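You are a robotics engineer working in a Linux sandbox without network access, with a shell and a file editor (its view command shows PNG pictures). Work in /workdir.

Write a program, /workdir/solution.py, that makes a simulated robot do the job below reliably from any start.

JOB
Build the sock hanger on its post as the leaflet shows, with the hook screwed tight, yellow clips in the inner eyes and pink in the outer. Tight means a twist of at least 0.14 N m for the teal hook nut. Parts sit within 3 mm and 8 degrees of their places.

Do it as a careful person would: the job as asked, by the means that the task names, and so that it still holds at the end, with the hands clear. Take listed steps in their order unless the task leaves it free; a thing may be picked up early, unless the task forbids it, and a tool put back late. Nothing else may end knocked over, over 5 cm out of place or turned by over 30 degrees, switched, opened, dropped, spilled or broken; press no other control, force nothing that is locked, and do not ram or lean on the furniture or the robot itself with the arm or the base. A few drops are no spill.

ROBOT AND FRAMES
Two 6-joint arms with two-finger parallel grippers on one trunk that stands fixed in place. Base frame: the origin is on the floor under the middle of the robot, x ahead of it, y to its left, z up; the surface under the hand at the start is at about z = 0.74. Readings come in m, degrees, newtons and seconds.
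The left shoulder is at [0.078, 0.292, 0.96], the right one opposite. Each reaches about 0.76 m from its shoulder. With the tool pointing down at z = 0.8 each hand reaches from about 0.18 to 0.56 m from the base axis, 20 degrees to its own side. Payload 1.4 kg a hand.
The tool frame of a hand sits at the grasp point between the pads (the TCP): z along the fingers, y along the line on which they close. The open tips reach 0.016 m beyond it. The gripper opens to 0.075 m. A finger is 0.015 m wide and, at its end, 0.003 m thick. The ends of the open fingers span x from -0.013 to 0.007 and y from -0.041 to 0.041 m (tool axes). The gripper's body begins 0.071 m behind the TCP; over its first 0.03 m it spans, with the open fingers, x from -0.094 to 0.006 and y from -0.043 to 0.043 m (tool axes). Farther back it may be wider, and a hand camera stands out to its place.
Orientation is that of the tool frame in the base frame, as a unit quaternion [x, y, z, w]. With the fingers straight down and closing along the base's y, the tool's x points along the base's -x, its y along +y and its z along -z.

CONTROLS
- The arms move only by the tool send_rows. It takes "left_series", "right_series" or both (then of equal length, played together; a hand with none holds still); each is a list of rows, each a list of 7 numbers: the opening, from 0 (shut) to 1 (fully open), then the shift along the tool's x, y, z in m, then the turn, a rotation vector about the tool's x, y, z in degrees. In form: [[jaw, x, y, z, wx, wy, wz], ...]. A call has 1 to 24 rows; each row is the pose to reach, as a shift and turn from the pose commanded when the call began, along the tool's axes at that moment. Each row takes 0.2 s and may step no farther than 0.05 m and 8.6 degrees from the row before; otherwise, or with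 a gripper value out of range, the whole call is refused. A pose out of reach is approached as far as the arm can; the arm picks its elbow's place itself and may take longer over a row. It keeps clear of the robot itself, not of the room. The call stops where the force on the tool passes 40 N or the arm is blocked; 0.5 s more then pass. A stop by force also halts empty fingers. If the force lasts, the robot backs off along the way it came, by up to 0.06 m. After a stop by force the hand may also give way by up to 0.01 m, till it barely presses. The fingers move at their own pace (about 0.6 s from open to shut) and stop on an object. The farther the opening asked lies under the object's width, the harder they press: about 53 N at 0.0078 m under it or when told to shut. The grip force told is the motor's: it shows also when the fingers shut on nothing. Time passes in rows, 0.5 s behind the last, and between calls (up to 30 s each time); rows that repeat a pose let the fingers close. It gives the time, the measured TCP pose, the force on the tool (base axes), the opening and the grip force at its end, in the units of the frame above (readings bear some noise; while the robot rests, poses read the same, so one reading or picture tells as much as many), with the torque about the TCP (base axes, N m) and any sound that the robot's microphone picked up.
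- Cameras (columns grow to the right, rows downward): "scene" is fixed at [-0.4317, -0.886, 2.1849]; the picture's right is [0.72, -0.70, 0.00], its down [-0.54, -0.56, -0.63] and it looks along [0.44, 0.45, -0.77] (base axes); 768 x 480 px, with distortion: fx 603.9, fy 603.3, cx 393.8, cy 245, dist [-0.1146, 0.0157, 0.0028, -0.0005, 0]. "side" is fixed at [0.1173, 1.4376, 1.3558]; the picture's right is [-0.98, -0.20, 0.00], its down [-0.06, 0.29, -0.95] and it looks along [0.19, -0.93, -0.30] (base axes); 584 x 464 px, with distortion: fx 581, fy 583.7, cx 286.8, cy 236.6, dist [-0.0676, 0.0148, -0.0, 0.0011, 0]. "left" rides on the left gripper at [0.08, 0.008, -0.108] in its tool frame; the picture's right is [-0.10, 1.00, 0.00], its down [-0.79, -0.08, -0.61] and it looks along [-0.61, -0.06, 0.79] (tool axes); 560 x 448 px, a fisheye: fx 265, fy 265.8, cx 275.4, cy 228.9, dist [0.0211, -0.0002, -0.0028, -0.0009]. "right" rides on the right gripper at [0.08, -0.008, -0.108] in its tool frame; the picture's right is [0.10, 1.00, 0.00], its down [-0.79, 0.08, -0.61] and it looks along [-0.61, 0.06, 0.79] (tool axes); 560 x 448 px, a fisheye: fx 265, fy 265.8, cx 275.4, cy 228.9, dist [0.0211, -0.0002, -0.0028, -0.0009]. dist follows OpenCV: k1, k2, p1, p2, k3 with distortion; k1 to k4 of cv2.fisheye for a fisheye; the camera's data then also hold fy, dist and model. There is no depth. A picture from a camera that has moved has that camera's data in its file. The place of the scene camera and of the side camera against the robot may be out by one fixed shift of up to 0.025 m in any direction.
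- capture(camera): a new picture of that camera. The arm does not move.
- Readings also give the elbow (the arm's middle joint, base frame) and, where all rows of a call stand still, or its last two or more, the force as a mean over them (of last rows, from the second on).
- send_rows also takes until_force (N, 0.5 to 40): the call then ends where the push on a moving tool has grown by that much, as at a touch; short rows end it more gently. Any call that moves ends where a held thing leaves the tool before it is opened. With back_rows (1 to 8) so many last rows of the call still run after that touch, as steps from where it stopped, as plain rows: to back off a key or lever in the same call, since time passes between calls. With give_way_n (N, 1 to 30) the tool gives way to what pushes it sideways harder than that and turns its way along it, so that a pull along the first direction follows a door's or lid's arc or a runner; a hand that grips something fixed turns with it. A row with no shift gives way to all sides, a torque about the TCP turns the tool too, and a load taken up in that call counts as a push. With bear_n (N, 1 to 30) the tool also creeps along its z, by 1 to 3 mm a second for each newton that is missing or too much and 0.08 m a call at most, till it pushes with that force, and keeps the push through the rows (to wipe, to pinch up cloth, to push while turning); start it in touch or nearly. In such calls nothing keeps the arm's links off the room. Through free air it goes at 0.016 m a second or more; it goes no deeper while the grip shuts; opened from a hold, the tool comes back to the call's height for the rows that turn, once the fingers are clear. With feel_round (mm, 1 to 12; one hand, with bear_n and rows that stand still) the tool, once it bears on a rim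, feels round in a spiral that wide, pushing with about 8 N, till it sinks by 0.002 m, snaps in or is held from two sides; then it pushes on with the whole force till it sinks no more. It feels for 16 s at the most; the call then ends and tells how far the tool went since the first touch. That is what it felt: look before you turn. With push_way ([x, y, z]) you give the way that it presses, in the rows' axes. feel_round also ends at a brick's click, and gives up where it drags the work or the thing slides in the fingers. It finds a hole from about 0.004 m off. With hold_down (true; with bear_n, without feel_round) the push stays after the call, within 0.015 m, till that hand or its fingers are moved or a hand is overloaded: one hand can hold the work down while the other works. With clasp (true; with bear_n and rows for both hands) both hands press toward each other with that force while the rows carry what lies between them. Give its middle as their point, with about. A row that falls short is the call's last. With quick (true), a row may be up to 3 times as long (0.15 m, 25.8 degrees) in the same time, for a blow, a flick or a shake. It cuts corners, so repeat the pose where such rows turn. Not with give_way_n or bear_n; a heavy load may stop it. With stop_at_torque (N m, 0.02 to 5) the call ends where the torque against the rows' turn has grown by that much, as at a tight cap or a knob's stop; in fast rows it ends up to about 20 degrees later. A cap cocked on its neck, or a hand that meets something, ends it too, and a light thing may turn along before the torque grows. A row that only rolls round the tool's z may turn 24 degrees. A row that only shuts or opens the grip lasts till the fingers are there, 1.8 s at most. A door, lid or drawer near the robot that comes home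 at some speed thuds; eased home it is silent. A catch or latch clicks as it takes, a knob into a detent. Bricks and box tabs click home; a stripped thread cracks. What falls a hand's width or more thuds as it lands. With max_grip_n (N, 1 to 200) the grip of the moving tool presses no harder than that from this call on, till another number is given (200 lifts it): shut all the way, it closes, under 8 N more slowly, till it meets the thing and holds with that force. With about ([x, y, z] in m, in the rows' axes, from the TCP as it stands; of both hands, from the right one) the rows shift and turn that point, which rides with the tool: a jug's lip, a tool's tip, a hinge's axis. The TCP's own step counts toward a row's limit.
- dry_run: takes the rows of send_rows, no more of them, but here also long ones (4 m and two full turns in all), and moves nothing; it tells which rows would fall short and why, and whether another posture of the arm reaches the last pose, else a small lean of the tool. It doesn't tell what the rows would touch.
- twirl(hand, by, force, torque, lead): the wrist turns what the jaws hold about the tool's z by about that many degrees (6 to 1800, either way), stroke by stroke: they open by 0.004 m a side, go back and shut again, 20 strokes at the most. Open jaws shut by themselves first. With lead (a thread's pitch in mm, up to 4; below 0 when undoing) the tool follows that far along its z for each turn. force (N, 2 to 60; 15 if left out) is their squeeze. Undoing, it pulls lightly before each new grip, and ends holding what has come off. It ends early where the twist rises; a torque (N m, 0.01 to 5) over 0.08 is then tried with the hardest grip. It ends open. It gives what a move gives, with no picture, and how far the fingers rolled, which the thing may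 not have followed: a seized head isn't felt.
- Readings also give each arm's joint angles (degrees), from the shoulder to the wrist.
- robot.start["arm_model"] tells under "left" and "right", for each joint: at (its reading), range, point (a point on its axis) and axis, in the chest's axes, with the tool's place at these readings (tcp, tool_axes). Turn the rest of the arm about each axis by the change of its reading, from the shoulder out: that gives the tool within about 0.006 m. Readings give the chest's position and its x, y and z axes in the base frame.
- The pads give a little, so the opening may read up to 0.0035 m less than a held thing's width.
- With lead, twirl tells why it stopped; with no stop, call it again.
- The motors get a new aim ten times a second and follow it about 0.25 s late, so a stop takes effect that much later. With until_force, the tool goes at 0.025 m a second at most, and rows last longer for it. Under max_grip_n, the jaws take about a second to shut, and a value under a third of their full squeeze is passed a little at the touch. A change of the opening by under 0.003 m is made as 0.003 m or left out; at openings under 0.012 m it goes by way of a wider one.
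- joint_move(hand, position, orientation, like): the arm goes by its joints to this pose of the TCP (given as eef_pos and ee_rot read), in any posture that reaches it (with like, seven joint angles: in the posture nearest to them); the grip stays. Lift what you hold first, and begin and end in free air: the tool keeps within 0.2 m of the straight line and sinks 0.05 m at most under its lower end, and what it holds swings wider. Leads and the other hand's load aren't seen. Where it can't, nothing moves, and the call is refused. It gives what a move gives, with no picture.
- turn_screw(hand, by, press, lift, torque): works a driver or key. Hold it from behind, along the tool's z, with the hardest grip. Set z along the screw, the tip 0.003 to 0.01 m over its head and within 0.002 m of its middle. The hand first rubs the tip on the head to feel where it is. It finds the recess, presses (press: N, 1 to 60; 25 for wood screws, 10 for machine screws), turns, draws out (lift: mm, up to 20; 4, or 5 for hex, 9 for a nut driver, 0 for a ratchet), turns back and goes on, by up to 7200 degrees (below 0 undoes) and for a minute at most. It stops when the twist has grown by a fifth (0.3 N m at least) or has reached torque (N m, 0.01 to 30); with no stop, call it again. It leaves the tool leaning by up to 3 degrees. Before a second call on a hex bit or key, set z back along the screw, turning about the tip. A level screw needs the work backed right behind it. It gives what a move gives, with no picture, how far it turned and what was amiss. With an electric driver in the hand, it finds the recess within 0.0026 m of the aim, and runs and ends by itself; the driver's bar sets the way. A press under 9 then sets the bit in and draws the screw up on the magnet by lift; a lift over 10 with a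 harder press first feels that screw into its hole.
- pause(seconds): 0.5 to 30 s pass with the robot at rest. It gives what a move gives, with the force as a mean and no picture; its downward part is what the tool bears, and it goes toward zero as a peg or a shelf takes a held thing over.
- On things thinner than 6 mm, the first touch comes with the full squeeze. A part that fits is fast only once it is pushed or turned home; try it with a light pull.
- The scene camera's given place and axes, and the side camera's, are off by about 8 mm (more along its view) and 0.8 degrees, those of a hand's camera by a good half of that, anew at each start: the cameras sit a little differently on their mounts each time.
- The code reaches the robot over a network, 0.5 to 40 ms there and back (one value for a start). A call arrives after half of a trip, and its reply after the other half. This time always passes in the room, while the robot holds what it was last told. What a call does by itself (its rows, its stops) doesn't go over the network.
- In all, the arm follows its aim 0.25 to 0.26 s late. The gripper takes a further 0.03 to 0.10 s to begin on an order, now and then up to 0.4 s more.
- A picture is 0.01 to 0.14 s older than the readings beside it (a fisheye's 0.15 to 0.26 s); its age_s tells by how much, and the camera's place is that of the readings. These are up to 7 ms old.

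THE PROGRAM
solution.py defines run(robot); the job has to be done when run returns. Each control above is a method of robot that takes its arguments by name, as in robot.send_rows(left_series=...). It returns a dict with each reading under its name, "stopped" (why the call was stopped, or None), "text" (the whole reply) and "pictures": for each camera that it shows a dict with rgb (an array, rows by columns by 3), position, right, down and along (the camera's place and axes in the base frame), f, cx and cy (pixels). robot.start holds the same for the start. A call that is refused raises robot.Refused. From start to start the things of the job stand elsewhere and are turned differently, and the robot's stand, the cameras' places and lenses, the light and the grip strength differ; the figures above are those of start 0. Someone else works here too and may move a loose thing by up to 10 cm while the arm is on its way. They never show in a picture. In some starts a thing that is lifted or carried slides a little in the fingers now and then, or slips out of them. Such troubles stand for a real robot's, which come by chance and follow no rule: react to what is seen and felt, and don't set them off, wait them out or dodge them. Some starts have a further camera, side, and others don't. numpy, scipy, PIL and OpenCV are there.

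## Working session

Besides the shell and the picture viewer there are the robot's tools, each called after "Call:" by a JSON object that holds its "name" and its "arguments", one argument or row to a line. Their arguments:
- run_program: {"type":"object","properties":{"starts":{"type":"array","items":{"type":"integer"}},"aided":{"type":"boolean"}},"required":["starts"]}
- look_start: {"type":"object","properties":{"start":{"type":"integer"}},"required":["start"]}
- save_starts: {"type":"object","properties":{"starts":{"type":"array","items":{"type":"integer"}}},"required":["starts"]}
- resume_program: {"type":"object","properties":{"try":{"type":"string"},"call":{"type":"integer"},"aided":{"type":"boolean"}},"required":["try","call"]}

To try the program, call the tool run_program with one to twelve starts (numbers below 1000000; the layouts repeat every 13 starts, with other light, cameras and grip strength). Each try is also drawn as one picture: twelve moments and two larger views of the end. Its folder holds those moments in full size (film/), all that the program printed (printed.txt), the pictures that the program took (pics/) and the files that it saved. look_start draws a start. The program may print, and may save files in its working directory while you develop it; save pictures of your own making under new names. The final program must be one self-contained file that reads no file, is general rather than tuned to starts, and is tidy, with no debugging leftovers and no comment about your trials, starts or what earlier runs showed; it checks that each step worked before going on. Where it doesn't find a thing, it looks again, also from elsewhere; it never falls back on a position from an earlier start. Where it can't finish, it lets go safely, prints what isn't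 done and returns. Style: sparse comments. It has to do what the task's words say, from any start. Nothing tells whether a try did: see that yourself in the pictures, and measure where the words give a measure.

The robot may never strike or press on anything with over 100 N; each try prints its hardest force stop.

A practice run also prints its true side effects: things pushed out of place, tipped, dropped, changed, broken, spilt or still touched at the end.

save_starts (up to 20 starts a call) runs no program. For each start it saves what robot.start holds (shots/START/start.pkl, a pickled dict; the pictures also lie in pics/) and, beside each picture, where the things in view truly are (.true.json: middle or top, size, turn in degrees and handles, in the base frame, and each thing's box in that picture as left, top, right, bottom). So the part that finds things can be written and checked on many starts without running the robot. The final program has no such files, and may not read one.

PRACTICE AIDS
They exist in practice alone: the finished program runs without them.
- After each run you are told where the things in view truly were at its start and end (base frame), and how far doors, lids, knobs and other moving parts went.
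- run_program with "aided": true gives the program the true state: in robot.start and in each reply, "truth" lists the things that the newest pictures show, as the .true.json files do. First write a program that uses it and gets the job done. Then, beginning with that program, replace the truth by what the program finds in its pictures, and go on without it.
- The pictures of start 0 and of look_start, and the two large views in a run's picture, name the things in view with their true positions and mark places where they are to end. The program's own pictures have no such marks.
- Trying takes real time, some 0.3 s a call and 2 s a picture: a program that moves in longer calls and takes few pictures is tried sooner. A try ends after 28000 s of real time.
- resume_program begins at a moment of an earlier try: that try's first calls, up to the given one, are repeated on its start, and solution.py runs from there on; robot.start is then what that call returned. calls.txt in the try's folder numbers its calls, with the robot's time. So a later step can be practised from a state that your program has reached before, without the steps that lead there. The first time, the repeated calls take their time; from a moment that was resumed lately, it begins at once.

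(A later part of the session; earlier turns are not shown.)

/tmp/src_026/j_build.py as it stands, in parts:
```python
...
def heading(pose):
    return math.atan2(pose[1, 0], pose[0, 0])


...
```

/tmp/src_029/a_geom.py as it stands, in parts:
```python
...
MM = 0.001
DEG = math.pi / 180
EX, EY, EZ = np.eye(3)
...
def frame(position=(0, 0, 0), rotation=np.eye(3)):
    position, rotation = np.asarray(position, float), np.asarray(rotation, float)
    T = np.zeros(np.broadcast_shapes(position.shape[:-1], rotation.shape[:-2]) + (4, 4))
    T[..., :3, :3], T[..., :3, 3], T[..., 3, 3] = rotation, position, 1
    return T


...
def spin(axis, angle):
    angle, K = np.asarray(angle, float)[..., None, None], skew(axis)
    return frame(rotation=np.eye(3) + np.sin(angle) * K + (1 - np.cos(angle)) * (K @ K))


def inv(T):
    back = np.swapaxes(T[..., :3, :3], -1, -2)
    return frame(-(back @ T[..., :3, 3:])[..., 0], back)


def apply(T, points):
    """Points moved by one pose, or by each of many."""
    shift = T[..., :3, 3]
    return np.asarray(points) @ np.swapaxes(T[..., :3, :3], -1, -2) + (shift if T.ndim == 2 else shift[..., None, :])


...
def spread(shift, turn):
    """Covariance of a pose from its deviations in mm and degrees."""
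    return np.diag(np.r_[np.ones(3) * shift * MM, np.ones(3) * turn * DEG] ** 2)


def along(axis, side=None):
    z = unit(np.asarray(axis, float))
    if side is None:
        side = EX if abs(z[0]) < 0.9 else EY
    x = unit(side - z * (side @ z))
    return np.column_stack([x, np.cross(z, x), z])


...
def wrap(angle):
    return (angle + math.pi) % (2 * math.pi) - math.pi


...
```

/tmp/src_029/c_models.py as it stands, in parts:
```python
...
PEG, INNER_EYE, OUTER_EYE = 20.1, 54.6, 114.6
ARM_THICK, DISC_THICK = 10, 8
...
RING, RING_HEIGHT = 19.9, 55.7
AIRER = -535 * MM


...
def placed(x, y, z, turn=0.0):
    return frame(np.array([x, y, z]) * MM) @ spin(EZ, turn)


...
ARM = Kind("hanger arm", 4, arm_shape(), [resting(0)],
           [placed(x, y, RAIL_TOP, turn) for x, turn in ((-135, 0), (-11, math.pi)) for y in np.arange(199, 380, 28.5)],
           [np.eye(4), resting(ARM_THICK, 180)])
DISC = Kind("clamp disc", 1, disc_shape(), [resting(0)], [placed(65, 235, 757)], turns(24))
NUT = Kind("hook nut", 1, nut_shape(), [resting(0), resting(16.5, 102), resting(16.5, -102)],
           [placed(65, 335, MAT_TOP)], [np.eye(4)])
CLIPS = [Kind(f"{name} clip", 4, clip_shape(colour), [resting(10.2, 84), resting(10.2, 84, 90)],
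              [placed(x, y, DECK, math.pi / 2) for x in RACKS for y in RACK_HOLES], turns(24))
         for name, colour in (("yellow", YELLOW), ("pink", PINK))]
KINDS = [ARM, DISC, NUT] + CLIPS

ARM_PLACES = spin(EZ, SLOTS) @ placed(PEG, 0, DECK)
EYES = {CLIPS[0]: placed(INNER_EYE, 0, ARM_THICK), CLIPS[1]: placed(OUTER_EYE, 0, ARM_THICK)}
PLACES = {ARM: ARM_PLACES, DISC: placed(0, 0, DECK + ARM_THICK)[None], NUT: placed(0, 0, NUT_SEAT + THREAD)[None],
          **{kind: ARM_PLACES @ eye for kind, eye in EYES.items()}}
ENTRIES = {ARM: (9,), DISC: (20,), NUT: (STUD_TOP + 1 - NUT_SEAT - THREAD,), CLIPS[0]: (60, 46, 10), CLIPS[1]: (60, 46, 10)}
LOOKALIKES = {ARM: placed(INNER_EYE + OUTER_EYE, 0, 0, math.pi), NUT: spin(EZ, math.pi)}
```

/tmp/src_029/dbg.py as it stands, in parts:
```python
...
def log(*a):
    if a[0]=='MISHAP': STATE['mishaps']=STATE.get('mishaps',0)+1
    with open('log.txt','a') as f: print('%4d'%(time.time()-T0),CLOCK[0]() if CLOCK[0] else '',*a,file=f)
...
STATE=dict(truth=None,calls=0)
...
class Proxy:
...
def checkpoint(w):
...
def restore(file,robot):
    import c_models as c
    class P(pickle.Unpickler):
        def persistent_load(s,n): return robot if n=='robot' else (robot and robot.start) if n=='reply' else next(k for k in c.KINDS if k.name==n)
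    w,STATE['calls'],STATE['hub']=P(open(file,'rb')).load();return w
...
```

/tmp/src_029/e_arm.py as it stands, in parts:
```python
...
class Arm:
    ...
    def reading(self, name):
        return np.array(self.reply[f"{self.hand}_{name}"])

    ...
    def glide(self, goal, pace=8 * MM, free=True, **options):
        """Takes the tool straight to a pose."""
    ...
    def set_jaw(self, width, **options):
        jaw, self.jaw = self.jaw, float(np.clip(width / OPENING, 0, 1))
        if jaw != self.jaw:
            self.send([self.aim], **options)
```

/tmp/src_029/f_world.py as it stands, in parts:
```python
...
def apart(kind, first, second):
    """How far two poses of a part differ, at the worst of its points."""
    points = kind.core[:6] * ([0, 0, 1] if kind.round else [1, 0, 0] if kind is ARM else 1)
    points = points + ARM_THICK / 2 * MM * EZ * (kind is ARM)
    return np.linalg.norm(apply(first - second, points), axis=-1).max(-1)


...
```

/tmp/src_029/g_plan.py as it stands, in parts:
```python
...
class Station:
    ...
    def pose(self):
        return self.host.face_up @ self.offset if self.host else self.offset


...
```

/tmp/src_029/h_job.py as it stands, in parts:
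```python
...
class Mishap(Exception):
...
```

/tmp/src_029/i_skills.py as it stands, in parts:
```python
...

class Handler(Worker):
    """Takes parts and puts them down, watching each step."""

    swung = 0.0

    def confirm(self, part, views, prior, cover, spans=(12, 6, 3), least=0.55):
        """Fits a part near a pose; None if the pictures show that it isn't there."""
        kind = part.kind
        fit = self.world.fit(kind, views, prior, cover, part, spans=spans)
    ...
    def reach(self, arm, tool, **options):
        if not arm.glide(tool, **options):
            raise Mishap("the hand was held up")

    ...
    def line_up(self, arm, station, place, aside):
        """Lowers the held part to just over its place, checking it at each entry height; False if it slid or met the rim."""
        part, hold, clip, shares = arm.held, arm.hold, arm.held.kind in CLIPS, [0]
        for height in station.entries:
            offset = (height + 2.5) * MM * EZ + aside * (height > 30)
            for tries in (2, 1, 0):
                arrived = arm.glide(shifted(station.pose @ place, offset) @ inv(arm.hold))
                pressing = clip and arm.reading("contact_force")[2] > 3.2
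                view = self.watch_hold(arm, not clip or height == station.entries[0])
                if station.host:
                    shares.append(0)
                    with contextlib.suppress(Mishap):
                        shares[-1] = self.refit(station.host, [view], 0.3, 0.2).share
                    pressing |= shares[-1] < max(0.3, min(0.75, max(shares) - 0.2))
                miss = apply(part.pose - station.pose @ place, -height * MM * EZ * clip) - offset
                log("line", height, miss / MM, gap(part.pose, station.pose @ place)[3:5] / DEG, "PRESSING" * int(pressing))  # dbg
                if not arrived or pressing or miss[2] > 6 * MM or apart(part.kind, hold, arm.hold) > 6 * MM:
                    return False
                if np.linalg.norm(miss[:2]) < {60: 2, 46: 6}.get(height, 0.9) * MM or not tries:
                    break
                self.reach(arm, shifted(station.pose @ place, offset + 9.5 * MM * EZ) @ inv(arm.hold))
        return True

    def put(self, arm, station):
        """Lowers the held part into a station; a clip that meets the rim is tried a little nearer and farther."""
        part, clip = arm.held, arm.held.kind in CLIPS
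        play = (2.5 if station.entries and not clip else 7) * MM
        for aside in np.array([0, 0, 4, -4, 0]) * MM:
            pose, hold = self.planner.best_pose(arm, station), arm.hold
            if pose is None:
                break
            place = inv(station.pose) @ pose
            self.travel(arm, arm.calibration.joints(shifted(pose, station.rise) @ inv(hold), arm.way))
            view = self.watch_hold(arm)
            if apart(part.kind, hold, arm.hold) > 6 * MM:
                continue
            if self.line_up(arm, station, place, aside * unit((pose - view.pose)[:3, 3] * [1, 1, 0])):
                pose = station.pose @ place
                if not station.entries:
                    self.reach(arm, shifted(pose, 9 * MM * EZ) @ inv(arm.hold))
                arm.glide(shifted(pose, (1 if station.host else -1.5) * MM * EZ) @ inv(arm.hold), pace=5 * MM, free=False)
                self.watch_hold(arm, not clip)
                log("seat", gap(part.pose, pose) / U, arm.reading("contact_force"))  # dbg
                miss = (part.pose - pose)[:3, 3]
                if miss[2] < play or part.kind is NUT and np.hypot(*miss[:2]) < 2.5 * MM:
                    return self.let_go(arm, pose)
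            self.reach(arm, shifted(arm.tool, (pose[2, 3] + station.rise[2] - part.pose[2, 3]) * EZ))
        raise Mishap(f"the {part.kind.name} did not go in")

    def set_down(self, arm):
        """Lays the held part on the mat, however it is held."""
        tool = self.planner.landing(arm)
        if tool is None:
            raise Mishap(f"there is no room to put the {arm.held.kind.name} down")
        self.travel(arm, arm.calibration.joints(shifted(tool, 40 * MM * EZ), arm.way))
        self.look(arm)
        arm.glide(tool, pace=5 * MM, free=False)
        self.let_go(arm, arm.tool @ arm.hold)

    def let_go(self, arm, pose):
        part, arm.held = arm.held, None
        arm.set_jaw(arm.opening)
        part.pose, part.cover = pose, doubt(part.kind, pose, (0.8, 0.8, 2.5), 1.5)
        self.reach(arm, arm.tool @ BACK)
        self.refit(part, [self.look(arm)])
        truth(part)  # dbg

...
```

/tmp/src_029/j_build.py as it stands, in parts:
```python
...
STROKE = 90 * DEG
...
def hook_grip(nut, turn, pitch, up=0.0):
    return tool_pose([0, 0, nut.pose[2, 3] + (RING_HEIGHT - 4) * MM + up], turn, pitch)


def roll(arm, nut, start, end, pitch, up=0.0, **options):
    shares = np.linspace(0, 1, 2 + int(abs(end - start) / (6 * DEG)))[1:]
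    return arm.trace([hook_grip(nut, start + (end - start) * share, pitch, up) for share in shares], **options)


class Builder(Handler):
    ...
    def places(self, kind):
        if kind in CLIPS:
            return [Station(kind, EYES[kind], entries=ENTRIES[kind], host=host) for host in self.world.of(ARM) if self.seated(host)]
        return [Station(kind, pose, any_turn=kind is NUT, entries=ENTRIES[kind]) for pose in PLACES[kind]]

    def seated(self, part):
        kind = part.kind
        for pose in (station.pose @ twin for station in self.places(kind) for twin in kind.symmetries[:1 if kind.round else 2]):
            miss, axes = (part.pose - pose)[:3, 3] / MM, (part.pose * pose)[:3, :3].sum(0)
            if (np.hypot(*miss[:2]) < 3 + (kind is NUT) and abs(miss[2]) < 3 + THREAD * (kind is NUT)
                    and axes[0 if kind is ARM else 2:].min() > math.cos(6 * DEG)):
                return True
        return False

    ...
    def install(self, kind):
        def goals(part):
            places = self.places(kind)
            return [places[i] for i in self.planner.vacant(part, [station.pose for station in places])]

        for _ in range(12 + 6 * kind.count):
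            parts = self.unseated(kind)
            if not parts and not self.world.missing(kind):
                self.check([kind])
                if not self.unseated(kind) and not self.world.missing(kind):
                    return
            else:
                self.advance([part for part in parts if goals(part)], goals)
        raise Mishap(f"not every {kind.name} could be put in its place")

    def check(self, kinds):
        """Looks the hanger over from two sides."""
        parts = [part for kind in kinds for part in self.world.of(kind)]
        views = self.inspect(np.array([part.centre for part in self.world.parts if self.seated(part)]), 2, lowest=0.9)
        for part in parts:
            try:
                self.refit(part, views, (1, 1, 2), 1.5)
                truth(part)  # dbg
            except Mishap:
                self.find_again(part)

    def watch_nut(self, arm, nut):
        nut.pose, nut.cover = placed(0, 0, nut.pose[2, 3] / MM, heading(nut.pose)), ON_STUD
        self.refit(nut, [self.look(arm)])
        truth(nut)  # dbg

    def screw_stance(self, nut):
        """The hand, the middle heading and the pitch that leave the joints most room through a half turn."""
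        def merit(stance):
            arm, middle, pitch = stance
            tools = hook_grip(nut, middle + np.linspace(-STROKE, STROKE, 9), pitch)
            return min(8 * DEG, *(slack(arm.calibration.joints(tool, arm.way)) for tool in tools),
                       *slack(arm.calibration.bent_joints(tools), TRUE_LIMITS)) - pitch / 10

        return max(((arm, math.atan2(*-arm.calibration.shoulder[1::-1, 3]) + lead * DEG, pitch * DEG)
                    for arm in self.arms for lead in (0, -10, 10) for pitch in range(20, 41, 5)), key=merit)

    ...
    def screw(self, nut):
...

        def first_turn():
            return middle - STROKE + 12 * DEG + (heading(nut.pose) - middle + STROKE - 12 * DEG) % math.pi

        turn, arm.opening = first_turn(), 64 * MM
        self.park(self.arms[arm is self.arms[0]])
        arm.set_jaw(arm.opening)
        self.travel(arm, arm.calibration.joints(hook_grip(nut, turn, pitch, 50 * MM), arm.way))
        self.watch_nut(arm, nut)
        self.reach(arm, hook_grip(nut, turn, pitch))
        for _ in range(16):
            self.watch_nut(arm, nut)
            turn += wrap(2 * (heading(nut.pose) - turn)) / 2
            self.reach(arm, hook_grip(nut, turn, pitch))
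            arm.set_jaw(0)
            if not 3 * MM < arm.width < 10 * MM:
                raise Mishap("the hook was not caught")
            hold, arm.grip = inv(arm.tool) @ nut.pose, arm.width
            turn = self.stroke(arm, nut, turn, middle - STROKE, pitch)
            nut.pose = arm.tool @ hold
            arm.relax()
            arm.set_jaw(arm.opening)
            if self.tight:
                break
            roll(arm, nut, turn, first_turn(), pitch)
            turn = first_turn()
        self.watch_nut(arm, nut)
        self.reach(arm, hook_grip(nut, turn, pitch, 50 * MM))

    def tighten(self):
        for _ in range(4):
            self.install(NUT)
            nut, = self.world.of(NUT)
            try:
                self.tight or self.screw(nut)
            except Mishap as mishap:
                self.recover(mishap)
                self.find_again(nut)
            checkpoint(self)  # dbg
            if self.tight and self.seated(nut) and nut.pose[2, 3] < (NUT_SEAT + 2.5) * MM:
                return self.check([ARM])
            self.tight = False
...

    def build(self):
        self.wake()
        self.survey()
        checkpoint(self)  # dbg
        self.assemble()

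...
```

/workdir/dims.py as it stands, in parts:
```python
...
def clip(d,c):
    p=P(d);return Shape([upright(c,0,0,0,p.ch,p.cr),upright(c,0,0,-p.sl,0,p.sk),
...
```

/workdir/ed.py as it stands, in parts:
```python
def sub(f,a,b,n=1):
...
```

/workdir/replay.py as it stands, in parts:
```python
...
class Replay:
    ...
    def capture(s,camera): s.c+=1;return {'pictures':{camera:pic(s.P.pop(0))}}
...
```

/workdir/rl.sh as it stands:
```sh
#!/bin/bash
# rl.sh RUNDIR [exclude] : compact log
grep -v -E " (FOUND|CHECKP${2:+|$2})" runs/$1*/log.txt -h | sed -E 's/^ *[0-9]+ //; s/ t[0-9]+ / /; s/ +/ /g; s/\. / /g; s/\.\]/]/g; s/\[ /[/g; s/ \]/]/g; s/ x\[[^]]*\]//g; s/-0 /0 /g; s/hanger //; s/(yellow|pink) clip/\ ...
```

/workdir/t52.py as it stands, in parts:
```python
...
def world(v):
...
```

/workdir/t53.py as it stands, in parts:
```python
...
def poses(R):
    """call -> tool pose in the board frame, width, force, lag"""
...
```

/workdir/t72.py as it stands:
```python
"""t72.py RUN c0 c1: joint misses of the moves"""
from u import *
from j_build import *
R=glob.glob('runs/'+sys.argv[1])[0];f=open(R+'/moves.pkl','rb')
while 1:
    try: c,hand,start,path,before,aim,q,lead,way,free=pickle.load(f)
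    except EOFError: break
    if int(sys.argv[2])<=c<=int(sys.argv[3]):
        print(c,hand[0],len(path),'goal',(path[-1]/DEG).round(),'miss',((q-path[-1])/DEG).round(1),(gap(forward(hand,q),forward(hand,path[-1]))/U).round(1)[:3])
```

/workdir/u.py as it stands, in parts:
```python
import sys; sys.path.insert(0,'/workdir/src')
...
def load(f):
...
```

```bash
cd /workdir; for r in 169 179 180 181; do ls runs/030_start$r/cp | sed 's/.pkl//' | sort -n | tr '\n' ' '; echo; done; python3 - <<'EOF'
import json,glob
f=sorted(glob.glob('/workdir/shots/13/pics/*true.json'))[0];print(f)
d=json.load(open(f));d=d if isinstance(d,list) else d.get('things',d)
for t in d:
    if 'hub' in t['name'] or 'arm' in t['name']: print(t)
EOF
grep -A12 -E "^--- 312 " runs/030_start179/replies.txt | cut -c1-600
```

```text
36 63 86 107 127 155 190 220 337 377 409 437 461 496 519 547 575 
35 62 84 104 127 149 175 204 320 358 388 416 446 484 507 544 580 
34 55 81 107 127 145 179 197 217 238 273 301 312 323 349 464 500 534 567 602 636 663 687 710 747 
36 57 75 94 117 137 166 214 240 270 383 422 446 473 495 531 557 584 667 717 740 
/workdir/shots/13/pics/000_left.true.json
{'name': 'teal hanger arm', 'centre': [0.35, 0.21, 0.764], 'size': [0.135, 0.026, 0.01], 'yaw': 0.0, 'tilt': 0, 'foot_top_z': [0.759, 0.769], 'box': [308, 94, 330, 185]}
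{'name': 'teal hanger arm', 'centre': [0.35, 0.153, 0.764], 'size': [0.135, 0.026, 0.01], 'yaw': 0.0, 'tilt': 0, 'foot_top_z': [0.759, 0.769], 'box': [270, 96, 291, 186]}
{'name': 'teal hanger arm', 'centre': [0.35, 0.096, 0.764], 'size': [0.135, 0.026, 0.01], 'yaw': 0.0, 'tilt': 0, 'foot_top_z': [0.759, 0.769], 'box': [226, 100, 255, 189]}
{'name': 'teal hanger arm', 'centre': [0.35, 0.039, 0.764], 'size': [0.135, 0.026, 0.01], 'yaw': 0.0, 'tilt': 0, 'foot_top_z': [0.759, 0.769], 'box': [184, 104, 223, 192]}
{'name': 'hanger hub', 'centre': [0.425, -0.16, 0.82], 'size': [0.058, 0.058, 0.054], 'yaw': -90.0, 'tilt': 0, 'foot_top_z': [0.793, 0.847], 'box': [85, 204, 117, 237]}
--- 312 send_rows {'stop_at_torque': 0.3} 
 t: 516.3
left_eef_pos: [0.2416, 0.5178, 1.0312]
left_ee_rot: [-0.421, 0.903, 0.034, 0.077]
left_contact_force: [0.8, -0.8, -0.1]
left_torque: [-0.04, -0.01, 0.01]
left_width: 0.0283
left_grip_force: 0.1
left_joint angles: [-50.2, 4.3, 0.0, 87.4, 78.6, 89.8, -0.2]
left_elbow: [0.0859, 0.3307, 1.2231]
right_eef_pos: [0.4255, -0.2596, 0.8856]
right_ee_rot: [0.022, 0.985, 0.009, 0.171]
right_contact_force: [-1.8, 1.0, 0.8]
```

```bash
cd /workdir; grep -A24 -E "^--- 312 " runs/030_start179/replies.txt | tail -12 | cut -c1-900; cat > solution.py <<'EOF'
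import sys; sys.path.insert(0,'/workdir/src')
import j_build,traceback
from j_build import *
def tell(w,arm,tag):
    nut,=w.world.of(NUT)
    tr=STATE['truth']
    log('T',tag,'nut %.1f'%(heading(nut.pose)/DEG),'tool %.1f'%(wrap(heading(arm.tool)+math.pi)/DEG),'tq %.2f'%arm.reading('torque')[2],
        [(t['name'].split()[-1],t['yaw'],(np.array(t['centre'][:2])*1000-[475,-160]).round().tolist()) for t in tr if any(n in t['name'] for n in ('hub','hanger arm','nut','disc'))])
def run(robot):
  try:
    robot=Proxy(robot)
    w=restore('/workdir/runs/030_start180/cp/464.pkl',robot)
    nut,=w.world.of(NUT)
    arm,middle,pitch=w.screw_stance(nut)
    turn=middle-STROKE+12*DEG+(heading(nut.pose)-middle+STROKE-12*DEG)%math.pi
    w.watch_nut(arm,nut);tell(w,arm,'above')
    robot.capture(camera='scene');tell(w,arm,'scene')
    w.reach(arm,hook_grip(nut,turn,pitch))
    for step in (0,2,2,2,2,2,-2,-2,-2,-2):
        w.watch_nut(arm,nut);tell(w,arm,'before')
        turn+=wrap(2*(heading(nut.pose)-turn))/2
        w.reach(arm,hook_grip(nut,turn,pitch))
        arm.set_jaw(0);tell(w,arm,'shut')
        if step: arm.glide(hook_grip(nut,turn+step*DEG,pitch),free=False)
        tell(w,arm,'turned %d'%step)
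        arm.set_jaw(arm.opening)
        nut.pose=spin(EZ,step*DEG)@nut.pose
        robot.capture(camera='scene');tell(w,arm,'scene')
    w.watch_nut(arm,nut);tell(w,arm,'end')
    w.reach(arm,hook_grip(nut,turn,pitch,50*MM))
    w.check([ARM,NUT]);tell(w,arm,'check')
    checkpoint(w)
  except Exception: log(traceback.format_exc());raise
EOF
```

```text
right_torque: [-0.1, -0.15, 0.09]
right_width: 0.0065
right_grip_force: 50.9
right_joint angles: [6.0, 15.6, 0.0, 108.5, 36.2, 91.5, 8.3]
right_elbow: [0.151, -0.2899, 1.214]
right joints allow a turn about the tool's z of: [110.0, -130.0]
chest position: [0.0, -0.0002, 0.9599]
chest axes: [[1.0, 0.0, 0.0001], [0.0, 1.0, 0.0], [-0.0001, 0.0, 1.0]]
stops so far: 1, the hardest at 40 N
stopped in row 9 (right hand): the force on the tool passed its limit at 40 N (the readings are from after the stop); the commanded pose is now the measured one
--- 313 joint_move {'hand': 'right', 'position': [0.4254852399545552, -0.25960031493639074, 0.8856082862740321], 'like': [6.0, 15.6, 0.0, 108.5, 36.2, 91.5, 8.3], 'orientation': [0.022040385239270776, 0.984896346545622, 0.008504030999808393, 0.17152576901546046]} 
 t: 517.0
```

Call:
{"name": "resume_program", "arguments": {
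  "try": "030_start180",
  "call": 464,
  "aided": true
}}

```text
start 180: the program ran to its end; ended at 823 s after 71 calls; force stops 0; side effects: none; picture: runs/031_start180/film.png
truly, at the start (base frame, m): teal hanger arm middle [0.4, 0.21, 0.764], turned 0.0 degrees; yellow sock clip middle [0.38, -0.365, 0.794], turned -90.0 degrees; pink sock clip middle [0.409, -0.419, 0.757], turned -107.0 degrees; teal hanger arm middle [0.4, 0.153, 0.764], turned 0.0 degrees; yellow sock clip middle [0.38, -0.473, 0.794], turned -90.0 degrees; pink sock clip middle [0.38, -0.527, 0.794], turned -90.0 degrees; teal hanger arm middle [0.4, 0.096, 0.764], turned 0.0 degrees; yellow sock clip middle [0.49, -0.419, 0.794], turned -90.0 degrees; pink sock clip middle [0.49, -0.365, 0.794], turned -90.0 degrees; teal hanger arm middle [0.4, 0.039, 0.764], turned 0.0 degrees; yellow sock clip middle [0.49, -0.527, 0.794], turned -90.0 degrees; pink sock clip middle [0.49, -0.473, 0.794], turned -90.0 degrees; white clamp disc middle [0.54, 0.075, 0.761], turned -90.0 degrees; teal hook nut middle [0.621, 0.208, 0.752], turned -13.0 degrees; hanger hub middle [0.475, -0.16, 0.82], turned -90.0 degrees; brown work board middle [0.455, -0.16, 0.778], turned -90.0 degrees
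truly, at the end (base frame, m): teal hanger arm middle [0.421, -0.101, 0.822], turned 133.0 degrees; yellow sock clip middle [0.38, -0.365, 0.794], turned -90.0 degrees; pink sock clip middle [0.38, -0.42, 0.794], turned 133.0 degrees; teal hanger arm middle [0.415, -0.212, 0.822], turned -139.0 degrees; yellow sock clip middle [0.38, -0.474, 0.794], turned -88.0 degrees; pink sock clip middle [0.379, -0.527, 0.794], turned -90.0 degrees; teal hanger arm middle [0.535, -0.107, 0.822], turned 41.0 degrees; yellow sock clip middle [0.49, -0.419, 0.794], turned -90.0 degrees; pink sock clip middle [0.49, -0.365, 0.794], turned -90.0 degrees; teal hanger arm middle [0.526, -0.221, 0.822], turned -50.0 degrees; yellow sock clip middle [0.489, -0.527, 0.794], turned -90.0 degrees; pink sock clip middle [0.49, -0.473, 0.794], turned -90.0 degrees; white clamp disc middle [0.475, -0.159, 0.831], turned -129.0 degrees; teal hook nut middle [0.475, -0.16, 0.875], turned 137.0 degrees; hanger hub middle [0.475, -0.16, 0.82], turned -93.0 degrees; brown work board middle [0.455, -0.16, 0.778], turned -90.0 degrees
```

```bash
cd /workdir; grep " T " runs/031_start180/log.txt | sed -E "s/^ *[0-9]+ c[0-9]+ t[0-9]+ T //; s/\.0//g; s/'//g; s/, / /g; s/\[-?[01] -?[01]\]//g" | grep -v "^shut" | cut -c1-200
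```

```text
above nut -43.1 tool -47.4 tq 0.11 [(arm 132 [-54 59]) (arm -139 [-60 -52]) (arm 40 [60 52]) (arm -51 [51 -61]) (disc -130 ) (nut 137 ) (hub -93 )]
scene nut -43.1 tool -47.4 tq 0.11 [(arm 132 [-54 59]) (arm -139 [-60 -52]) (arm 40 [60 52]) (arm -51 [51 -61]) (disc -130 ) (nut 137 ) (hub -93 )]
before nut -43.1 tool -43.6 tq -01 [(arm 132 [-54 59]) (arm -139 [-60 -52]) (arm 40 [60 52]) (arm -51 [51 -61]) (disc -130 ) (nut 137 ) (hub -93 )]
turned 0 nut -43.1 tool -43.1 tq -01 [(arm 132 [-54 59]) (arm -139 [-60 -52]) (arm 40 [60 52]) (arm -51 [51 -61]) (disc -130 ) (nut 137 ) (hub -93 )]
scene nut -43.1 tool -43.1 tq -01 [(arm 132 [-54 59]) (arm -139 [-60 -52]) (arm 40 [60 52]) (arm -51 [51 -61]) (disc -130 ) (nut 137 ) (hub -93 )]
before nut -43.2 tool -43.1 tq -01 [(arm 132 [-54 59]) (arm -139 [-60 -52]) (arm 40 [60 52]) (arm -51 [51 -61]) (disc -130 ) (nut 137 ) (hub -93 )]
turned 2 nut -43.2 tool -41.8 tq -06 [(arm 134 [-55 58]) (arm -138 [-59 -53]) (arm 42 [59 54]) (arm -49 [52 -60]) (disc -129 ) (nut 138 ) (hub -91 )]
scene nut -41.2 tool -41.2 tq -04 [(arm 134 [-55 58]) (arm -138 [-59 -53]) (arm 42 [59 54]) (arm -49 [52 -60]) (disc -129 ) (nut 138 ) (hub -91 )]
before nut -41.7 tool -41.1 tq -04 [(arm 134 [-55 58]) (arm -138 [-59 -53]) (arm 42 [59 54]) (arm -49 [52 -60]) (disc -129 ) (nut 138 ) (hub -91 )]
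turned 2 nut -41.7 tool -40.3 tq -05 [(arm 135 [-57 57]) (arm -137 [-58 -55]) (arm 43 [57 55]) (arm -48 [54 -58]) (disc -127 ) (nut 140 ) (hub -90 )]
scene nut -39.7 tool -40.3 tq -06 [(arm 135 [-57 57]) (arm -137 [-58 -55]) (arm 43 [57 56]) (arm -48 [54 -58]) (disc -127 ) (nut 140 ) (hub -90 )]
before nut -40.3 tool -40.3 tq -06 [(arm 135 [-57 57]) (arm -137 [-58 -55]) (arm 43 [57 56]) (arm -48 [54 -58]) (disc -127 ) (nut 140 ) (hub -90 )]
turned 2 nut -40.3 tool -38.9 tq -0.12 [(arm 136 [-58 55]) (arm -136 [-57 -56]) (arm 45 [56 56]) (arm -47 [55 -57]) (disc -126 ) (nut 141 ) (hub -89 )]
scene nut -38.3 tool -38.7 tq -03 [(arm 136 [-58 55]) (arm -136 [-57 -56]) (arm 45 [56 56]) (arm -47 [55 -58]) (disc -126 ) (nut 141 ) (hub -89 )]
before nut -38.8 tool -38.7 tq -03 [(arm 136 [-58 55]) (arm -136 [-57 -56]) (arm 45 [56 56]) (arm -47 [55 -58]) (disc -126 ) (nut 141 ) (hub -89 )]
turned 2 nut -38.8 tool -37.7 tq -0.15 [(arm 137 [-59 54]) (arm -135 [-56 -57]) (arm 45 [55 57]) (arm -46 [56 -57]) (disc -125 ) (nut 142 ) (hub -88 )]
scene nut -36.8 tool -36.9 tq -03 [(arm 137 [-59 54]) (arm -135 [-56 -57]) (arm 45 [55 57]) (arm -46 [56 -57]) (disc -125 ) (nut 142 ) (hub -88 )]
before nut -37.9 tool -36.9 tq -03 [(arm 137 [-59 54]) (arm -135 [-56 -57]) (arm 45 [55 57]) (arm -46 [56 -57]) (disc -125 ) (nut 142 ) (hub -88 )]
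turned 2 nut -37.9 tool -37.3 tq -0.13 [(arm 137 [-59 54]) (arm -135 [-56 -57]) (arm 46 [55 57]) (arm -46 [56 -56]) (disc -125 ) (nut 142 ) (hub -88 )]
scene nut -35.9 tool -36.3 tq -06 [(arm 137 [-59 54]) (arm -135 [-56 -57]) (arm 45 [56 57]) (arm -46 [56 -57]) (disc -125 ) (nut 142 ) (hub -88 )]
before nut -35.4 tool -36.3 tq -06 [(arm 137 [-59 54]) (arm -135 [-56 -57]) (arm 45 [56 57]) (arm -46 [56 -57]) (disc -125 ) (nut 142 ) (hub -88 )]
turned -2 nut -35.4 tool -37 tq 02 [(arm 137 [-58 55]) (arm -135 [-57 -56]) (arm 45 [56 57]) (arm -47 [55 -57]) (disc -125 ) (nut 142 ) (hub -89 )]
scene nut -37.4 tool -37 tq 05 [(arm 137 [-58 55]) (arm -135 [-57 -56]) (arm 45 [56 57]) (arm -47 [55 -57]) (disc -125 ) (nut 142 ) (hub -89 )]
before nut -38.3 tool -36.9 tq 05 [(arm 137 [-58 55]) (arm -135 [-57 -56]) (arm 45 [56 57]) (arm -47 [55 -57]) (disc -125 ) (nut 142 ) (hub -89 )]
turned -2 nut -38.3 tool -39.9 tq 08 [(arm 135 [-57 57]) (arm -137 [-58 -54]) (arm 43 [57 55]) (arm -48 [54 -58]) (disc -127 ) (nut 140 ) (hub -90 )]
scene nut -40.3 tool -40.5 tq 03 [(arm 135 [-57 57]) (arm -137 [-58 -54]) (arm 43 [57 55]) (arm -48 [53 -58]) (disc -127 ) (nut 140 ) (hub -90 )]
before nut -40.2 tool -40.5 tq 03 [(arm 135 [-57 57]) (arm -137 [-58 -54]) (arm 43 [57 55]) (arm -48 [53 -58]) (disc -127 ) (nut 140 ) (hub -90 )]
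turned -2 nut -40.2 tool -41.6 tq 05 [(arm 133 [-55 58]) (arm -139 [-60 -53]) (arm 42 [59 53]) (arm -50 [52 -60]) (disc -129 ) (nut 138 ) (hub -92 )]
scene nut -42.2 tool -42.4 tq 02 [(arm 133 [-55 58]) (arm -139 [-60 -53]) (arm 42 [59 53]) (arm -50 [52 -60]) (disc -129 ) (nut 138 ) (hub -92 )]
before nut -42.1 tool -42.4 tq 02 [(arm 133 [-55 58]) (arm -139 [-60 -53]) (arm 42 [59 53]) (arm -50 [52 -60]) (disc -129 ) (nut 138 ) (hub -92 )]
turned -2 nut -42.1 tool -43.3 tq 0.14 [(arm 133 [-54 59]) (arm -139 [-60 -52]) (arm 41 [60 53]) (arm -51 [51 -61]) (disc -130 ) (nut 137 ) (hub -93 )]
scene nut -44.1 tool -44.1 tq 01 [(arm 133 [-54 59]) (arm -139 [-60 -52]) (arm 41 [60 53]) (arm -50 [51 -61]) (disc -129 ) (nut 137 ) (hub -93 )]
end nut -42.8 tool -44 tq 01 [(arm 133 [-54 59]) (arm -139 [-60 -52]) (arm 41 [60 53]) (arm -50 [51 -61]) (disc -129 ) (nut 137 ) (hub -93 )]
check nut -42.6 tool 85.5 tq -04 [(arm 133 [-54 59]) (arm -139 [-60 -52]) (arm 41 [60 53]) (arm -50 [51 -61]) (disc -129 ) (nut 137 ) (hub -93 )]
```

```bash
cd /workdir; for r in 030_start179 030_start181 028_start164 028_start159; do echo $r; grep -A1 "confirm hook nut" runs/$r/log.txt | grep TRUTH | tail -5 | sed -E 's/^ *[0-9]+ //; s/ +/ /g' | cut -c1-70; done; ./rl.sh 030_start180 "TRUTH" | awk '{c=substr($1,2)+0} (c>=197 && c<=209)||(c>=301 && c<=324)' | cut -c1-125
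```

```text
030_start179
c298 t487 TRUTH [ 0. 0. 876.] yaw -75.0 tilt 0 mine-true [ 0.1 -0.3 -0
c308 t508 TRUTH [ 0. 0. 875.] yaw 105.0 tilt 0 mine-true [-0.2 0.5 -0.
c319 t522 TRUTH [ 0. 0. 875.] yaw -20.0 tilt 0 mine-true [ 0.3 -0.3 -0
c593 t902 TRUTH [ 0. 0. 875.] yaw -20.0 tilt 0 mine-true [ 0.1 -0.3 -0
c598 t912 TRUTH [ 0. 0. 875.] yaw -20.0 tilt 0 mine-true [ 0.1 -0.2 -0
030_start181
c362 t598 TRUTH [ 0. 0. 876.] yaw -77.0 tilt 0 mine-true [-0.2 -0. -0.
c372 t619 TRUTH [ 0. 0. 875.] yaw 104.0 tilt 0 mine-true [-0.1 0.3 0. 
c382 t635 TRUTH [ 0. 0. 875.] yaw -36.0 tilt 0 mine-true [ 0.6 -0.5 -0
c752 t1141 TRUTH [ 0. 0. 875.] yaw -34.0 tilt 0 mine-true [-0.2 -0.3 0
c758 t1153 TRUTH [ 0. 0. 875.] yaw -34.0 tilt 0 mine-true [-0.1 -0.3 0
028_start164
c514 t855 TRUTH [ 0. 0. 876.] yaw 94.0 tilt 0 mine-true [-0.3 0.3 -0.8
c524 t875 TRUTH [ 0. 0. 875.] yaw -85.0 tilt 0 mine-true [-0.2 0.2 -0.
c533 t888 TRUTH [ 0. 0. 875.] yaw -165.0 tilt 0 mine-true [ 0.7 -0. -0
c836 t1249 TRUTH [ 0. 0. 875.] yaw -164.0 tilt 0 mine-true [-0.2 -0.1 
c840 t1257 TRUTH [ 0. 0. 875.] yaw -164.0 tilt 0 mine-true [-0.1 0.3 -
028_start159
c632 t1121 TRUTH [ 0. 0. 876.] yaw -78.0 tilt 0 mine-true [-0. -0.2 -0
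c642 t1141 TRUTH [ 0. 0. 875.] yaw 105.0 tilt 0 mine-true [-0.1 0.7 -0
c651 t1156 TRUTH [ 0. 0. 875.] yaw -29.0 tilt 0 mine-true [ 0.7 -0.5 -
c878 t1454 TRUTH [ 0. 0. 875.] yaw -28.0 tilt 0 mine-true [ 0.1 0.3 -0
c883 t1464 TRUTH [ 0. 0. 875.] yaw -28.0 tilt 0 mine-true [-0.1 0.2 -0
c197 look l 0.97 149 span 9 [0.2 -0.2 -0.2 0 0.1 -0]
c197 cf arm 0.82 68 abs 0.00 [0.5 0.4 -1.2 -0.3 0.6 0.1]
c197 STEP arm [-74.4 246.1 749] z[0.01 0 1] right at [-74 219 767] tilt 10 head 90 c8.2 [-14.2 -14.2 817] z[0 0 1]
c201 look r 0.96 133 span 9 [-0.3 -0.4 -0.1 0.1 -0.1 -0]
c201 cf arm 0.94 123 abs 0.00 [-0.2 -0.4 -0.6 0.1 0.8 -0]
c203 look r 0.98 116 span 9 [-0.2 0.5 0.4 0.1 0 0.1]
c203 cf arm 1.00 119 abs 0.00 [-0.1 0.2 0 0.7 0.9 -0.1]
c205 look r 1.00 99 span 9 [0.5 -0.6 -0.5 0 0 0]
c205 cf arm 0.96 107 abs 0.00 [-0.2 0.4 0.5 0.8 0.5 0.1]
c207 look r 1.00 95 span 9 [-0.6 -0.3 -0.4 0 0.1 -0]
c207 cf arm 0.96 117 abs 0.00 [-0.1 0.2 0 0.6 0.5 -0]
c208 MISHAP the hand was held up
c301 look l 0.90 130 span 9 [-0.4 -0.5 0.2 -0.1 0.1 0]
c301 cf hook nut 0.60 66 abs 0.09 [-6.4 -0.1 2.5 0.5 -2.8 3.4]
c301 STEP hook nut [86.4 360.9 766] z[-0.23 -0.97 -0.04] left at [83 348 775] tilt 13 head -103 c8.4 [0 0 841.4] z[0 0 1]
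c305 look l 0.86 123 span 9 [4.5 -4.1 -1.2 -0.3 -0.2 0]
c305 cf hook nut 0.45 45 abs 0.11 [-2.9 2.4 -0.3 1.3 1.1 -1.5]
c305 MISHAP the hook nut is not where it was
c309 look l 0.84 132 span 9 [-1 3.2 0 0.3 -0.2 0.1]
c312 look l 0.87 210 span 9 [-0.5 -0.6 0.4 -0.1 0.1 0.1]
c312 cf hook nut 0.96 227 abs 0.00 [0.8 -1 -1 2.3 -14.4 -2.8]
c312 STEP hook nut [87.2 359.9 765.1] z[-0.25 -0.96 -0.14] left at [83 347 773] tilt 18 head -105 c12.1 [0 0 841.4] z[0 0 1]
c315 look l 0.25 36 span 9 [5.7 -0.1 -2.8 0 -0.5 -0.1]
c315 look l 0.60 86 span 30 [12.2 -7.2 -0.2 -0.1 -0.1 0.9]
c315 cf hook nut 0.05 6 abs 0.88 [0 0.4 -0.3 0.2 -0.4 -0.5]
c315 MISHAP the hook nut is not where it was
c321 look l 0.82 116 span 9 [-1.6 2.2 0 0.3 -0.1 -0]
c323 look l 0.94 317 span 9 [0.5 -0.4 0.7 -0.2 0 0]
c323 cf hook nut 0.94 221 abs 0.00 [0.3 -0.1 0 -0.3 -2.6 -0.4]
c323 STEP hook nut [87.5 359.8 765] z[-0.25 -0.96 -0.15] left at [83 347 772] tilt 20 head -106 c14.7 [0 0 841.4] z[0 0 1]
```

```bash
cd /workdir; cat vw.py | head -30; python3 t72.py 030_start180 300 330 | cut -c1-170; python3 t72.py 030_start180 198 209 | cut -c1-170;  python3 vc.py 030_start180 0.83 f 301 305 315 201 207 327
```

```text
"""vw.py RUN idx... : last views with the world's overlay from the newest checkpoint"""
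from u import *
R=glob.glob('/workdir/runs/%s*'%sys.argv[1])[0];fs=sorted(glob.glob(R+'/views/*.pkl'));ims=[]
sc=float(sys.argv[2])
for i in sys.argv[3:]:
    v=pickle.load(open(fs[int(i)],'rb'));im=v.rgb[40:340,110:450,::-1]
    ims.append(cv2.resize(np.ascontiguousarray(im),None,fx=sc,fy=sc,interpolation=cv2.INTER_CUBIC))
mont(ims,'/workdir/v/a.png',min(len(ims),int(1400/340/sc)),1)
300 l 4 goal [-17.  48.  82.  36.  -0.  90.] miss [ 0.   0.1  0.2 -0.3 -0.1  0.1] [-0.1  0.4 -1.5]
303 l 3 goal [-17.  46.  80.  40.  -0.  91.] miss [ 0.1  0.3 -0.4  0.6 -0.  -0. ] [-0.7  1.4 -1.1]
304 l 5 goal [-21.  69.  42.  71. -12.  84.] miss [ 0.1 -0.2 -0.8  0.3  0.1 -0. ] [ 2.9 -0.5  5. ]
307 l 25 goal [ -9.  46.  66.  60.   0. -68.] miss [-0.2  0.3  0.1 -0.4 -0.  -0.1] [ 0.6 -2.1 -2.2]
311 l 24 goal [-18.  39.  79.  48.  -1.  82.] miss [ 0.   0.1 -0.2  0.1 -0.3 -0.1] [0.8 0.9 0.2]
314 l 6 goal [-23.  73.  35.  76. -18.  83.] miss [-0.1  1.8 -1.9  2.1 -0.1  0. ] [-4.9  1.6 -6.2]
316 l 4 goal [-24.  76.  26.  85. -18.  82.] miss [ 0.   1.7 -0.1  0.3 -0.   0.1] [ -4.3   2.4 -13.3]
319 l 24 goal [-10.  54.  51.  69.  -0. -56.] miss [-0.   0.6 -0.5  0.2 -0.   0.1] [ 0.4 -0.3 -2.4]
322 l 18 goal [-15.  44.  67.  57.   4.  56.] miss [ 0.  -0.1  0.2 -0.1  0.2 -0.1] [-0.4 -0.3 -0.3]
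325 l 9 goal [-24.  68.  46.  67. -18.  84.] miss [-0.1  0.  -0.   0.5 -0.   0.1] [-1.9  0.3 -0.1]
327 l 3 goal [-23.  69.  47.  64. -19.  84.] miss [-0.   0.   0.6 -0.3  0.2  0. ] [-1.9 -0.1 -3.2]
329 l 3 goal [-22.  70.  49.  61. -19.  85.] miss [-0.1 -0.1  0.7 -0.4 -0.1  0.1] [-1.5 -0.  -1.9]
198 l 21 goal [50.  5. 88. 78.  0.  0.] miss [-0.  -0.4  0.4 -0.3 -0.  -0.1] [-0.1 -0.4  0.1]
200 r 24 goal [ 47.  62.  51.  62.  -8. -46.] miss [ 0.   0.2 -1.   0.2 -0.1 -0.1] [2.  2.9 2.3]
202 r 3 goal [ 47.  65.  50.  61.  -7. -46.] miss [-0.1  0.1 -0.4 -0.5  0.1  0.1] [3.1 1.9 0.5]
204 r 3 goal [ 47.  67.  50.  59.  -7. -46.] miss [-0.1 -0.3  0.2 -0.4 -0.2  0.2] [1.3 1.  1.8]
206 r 3 goal [ 47.  65.  51.  60.  -7. -46.] miss [ 0.   0.5  0.5  0.2  0.1 -0.2] [-3.  -3.8 -6.1]
208 r 3 goal [ 47.  66.  51.  59.  -7. -46.] miss [-0.1  0.2 -1.2 -0.  -0.1  0. ] [3.8 3.8 2.8]
209 r 4 goal [ 47.  63.  49.  62.  -7. -46.] miss [-0.   0.6 -0.6  0.5  0.1 -0. ] [-0.3 -0.8 -2.2]
```

View /workdir/v/a.png

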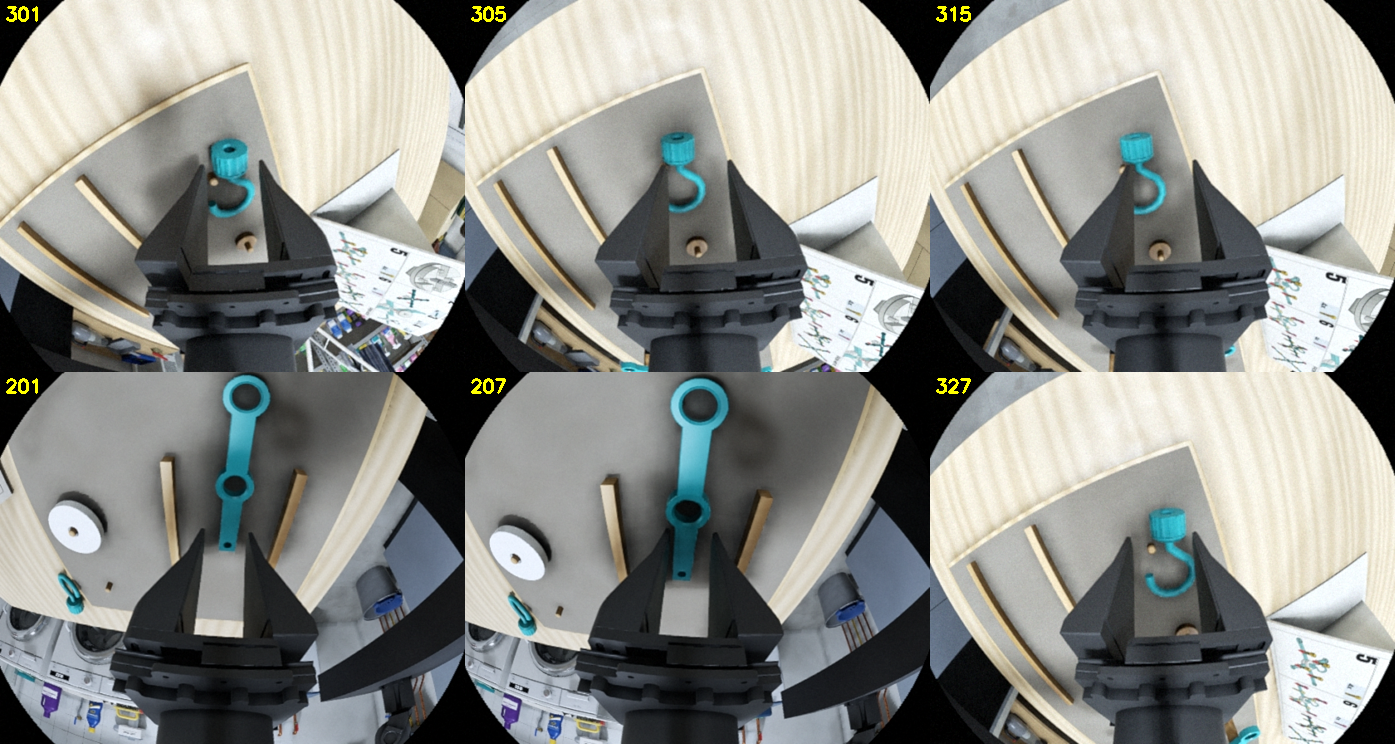

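```bash
cd /workdir; cat ed.py; python3 - <<'EOF'
from ed import sub
sub('c_models.py','''AIRER = -535 * MM
''','''HUB_PLAY, EYE_PLAY = 2.6 * DEG, 0.5 * DEG
AIRER = -535 * MM
''')
sub('c_models.py','''KINDS = [ARM, DISC, NUT] + CLIPS
''','''INNER_CLIP, OUTER_CLIP = CLIPS
KINDS = [ARM, DISC, NUT] + CLIPS
''')
sub('c_models.py','''EYES = {CLIPS[0]: placed(INNER_EYE, 0, ARM_THICK), CLIPS[1]: placed(OUTER_EYE, 0, ARM_THICK)}''','''EYES = {INNER_CLIP: placed(INNER_EYE, 0, ARM_THICK), OUTER_CLIP: placed(OUTER_EYE, 0, ARM_THICK)}''')
sub('c_models.py','''CLIPS[0]: (60, 46, 10), CLIPS[1]: (60, 46, 10)}''','''**dict.fromkeys(CLIPS, (60, 46, 10))}''')
sub('i_skills.py','''class Handler(Worker):''','''def nearest(poses, pose):
    return poses[np.linalg.norm((poses - pose)[:, :3, 3], axis=1).argmin()]


class Handler(Worker):''')
sub('i_skills.py','''[view], 0.3, 0.2).share''','''[view], 0.3, (0.2, 0.2, 0.5)).share''')
sub('i_skills.py','''                    return self.let_go(arm, pose)
''','''                    return self.let_go(arm, self.square(arm, station.host) if station.host and part.kind is OUTER_CLIP else pose)
''')
sub('i_skills.py','''    def set_down(self, arm):''','''    def square(self, arm, host):
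        """Swings an arm by its outer clip to both ends of the hub's play, which centres it in its slot, then to the middle."""
        clip, host.pose = arm.held, host.face_up
        slot, turned = nearest(ARM_PLACES, host.pose), clip.pose[:3, :3]
        eye = (slot @ EYES[OUTER_CLIP])[:3, 3]
        for angle in (HUB_PLAY + EYE_PLAY, -HUB_PLAY - EYE_PLAY, EYE_PLAY, 0):
            arm.glide(frame(apply(spin(EZ, angle), eye) + MM * EZ, turned) @ inv(arm.hold), pace=3 * MM, free=False)
            log("square %.1f" % (angle / DEG), (clip.pose[:3, 3] - apply(spin(EZ, angle), eye)) / MM, arm.reading("contact_force"), hanger())  # dbg
        host.pose, host.cover = slot, spread(0.5, (0.2, 0.2, 1))
        return frame(eye, along(EZ, turned[:, 0]))

    def set_down(self, arm):''')
sub('j_build.py','''math.cos(6 * DEG)''','''math.cos(7 * DEG)''')
sub('j_build.py','''                self.check([kind])
''','''                self.check([ARM, kind] if kind is OUTER_CLIP else [kind])
''')
sub('j_build.py','''(1, 1, 2), 1.5)''','''(1.3, 1.3, 2), 1.5)''')
sub('j_build.py','''            if self.tight:
                break
            roll(arm, nut, turn, first_turn(), pitch)
            turn = first_turn()
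''','''            if self.tight:
                break
            roll(arm, nut, turn, first_turn(), pitch)
            turn = first_turn()
''')
EOF
cat >> src/dbg.py <<'EOF'
def hanger():
    hub=STATE.get('hub');out=[]
    for t in STATE['truth'] or ():
        if t['name']=='hanger hub': out.append('hub %d'%(t['yaw']+90))
        if t['name']=='teal hook nut': out.append('nut %d'%t['yaw'])
    arms=sorted((math.atan2(t['centre'][1]-hub[1],t['centre'][0]-hub[0])/DEG) for t in STATE['truth'] or () if t['name']=='teal hanger arm')
    return ' '.join(out)+' arms '+' '.join('%.1f'%(a%90-45) for a in arms)
EOF
```

```text
def sub(f,a,b,n=1):
    t=open('/workdir/src/'+f).read();assert t.count(a)>=1,(f,a);assert n!=1 or t.count(a)==1,(f,a,t.count(a));open('/workdir/src/'+f,'w').write(t.replace(a,b))
```

```bash
cd /workdir; python3 - <<'EOF'
from ed import sub
sub('j_build.py','''            self.watch_nut(arm, nut)
            turn += wrap(2 * (heading(nut.pose) - turn)) / 2
            self.reach(arm, hook_grip(nut, turn, pitch))
            arm.set_jaw(0)
            if not 3 * MM < arm.width < 10 * MM:
                raise Mishap("the hook was not caught")
            hold, arm.grip = inv(arm.tool) @ nut.pose, arm.width
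''','''            turn = self.grip_hook(arm, nut, turn, pitch)
            hold = inv(arm.tool) @ nut.pose
''')
sub('j_build.py','''        self.watch_nut(arm, nut)
        self.reach(arm, hook_grip(nut, turn, pitch, 50 * MM))

    def tighten''','''        self.reach(arm, hook_grip(nut, turn, pitch, 50 * MM))
        self.centre_hub(arm, nut, turn, pitch)

    def centre_hub(self, arm, nut, turn, pitch):
        """Screwing takes the hub to the end of its play in the post; this turns it back to the middle."""
        turn = self.grip_hook(arm, nut, turn, pitch) + HUB_PLAY + 0.5 * DEG
        arm.glide(hook_grip(nut, turn, pitch), free=False)
        arm.set_jaw(arm.opening)
        log("centred", hanger())  # dbg
        nut.pose = spin(EZ, HUB_PLAY) @ nut.pose
        self.reach(arm, hook_grip(nut, turn, pitch, 50 * MM))
        self.watch_nut(arm, nut)

    def tighten''')
sub('j_build.py','''    def screw_stance(self, nut):''','''    def grip_hook(self, arm, nut, turn, pitch):
        """Grips the hook by its faces at about that heading; gives the exact one."""
        self.watch_nut(arm, nut)
        turn += wrap(2 * (heading(nut.pose) - turn)) / 2
        self.reach(arm, hook_grip(nut, turn, pitch))
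        arm.set_jaw(0)
        arm.grip = arm.width
        if not 3 * MM < arm.width < 10 * MM:
            raise Mishap("the hook was not caught")
        return turn

    def screw_stance(self, nut):''')
sub('j_build.py','''    def build(self):''','''    def straighten(self):
        """Squares those arms again whose outer eye has got out of line; False if there was none."""
        done = False
        for station, clip in itertools.product(self.places(OUTER_CLIP), self.world.of(OUTER_CLIP)):
            aside = apart(OUTER_CLIP, PLACES[OUTER_CLIP] * [1, 1, 1, 1], frame(station.pose[:3, 3]))
        return done

    def build(self):''')
EOF
grep -n "def straighten" -B2 -A32 src/j_build.py | head -60
```

```text
230-        raise Mishap("the hook nut could not be screwed tight")
231-
232:    def straighten(self):
233-        """Squares those arms again whose outer eye has got out of line; False if there was none."""
234-        done = False
235-        for station, clip in itertools.product(self.places(OUTER_CLIP), self.world.of(OUTER_CLIP)):
236-            aside = apart(OUTER_CLIP, PLACES[OUTER_CLIP] * [1, 1, 1, 1], frame(station.pose[:3, 3]))
237-        return done
238-
239-    def build(self):
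240-        self.wake()
241-        self.survey()
242-        checkpoint(self)  # dbg
243-        self.assemble()
244-
245-    def assemble(self):
246-        self.tidy()
247-        self.install(ARM)
248-        self.install(DISC)
249-        self.tighten()
250-        for _ in range(2):
251-            for kind in CLIPS:
252-                if self.unseated(kind) or self.world.missing(kind):
253-                    self.install(kind)
254-            self.swing_to(0)
255-            self.check(KINDS)
256-
257-    def undone(self):
258-        counts = {kind: len(self.unseated(kind)) + self.world.missing(kind) for kind in KINDS}
259-        return [f"{count} {kind.name}(s) not in place" for kind, count in counts.items() if count] + ["hook not tight"] * (not self.tight)
260-
261-
262-def run(robot):
263-    builder = Builder(robot)
264-    try:
```

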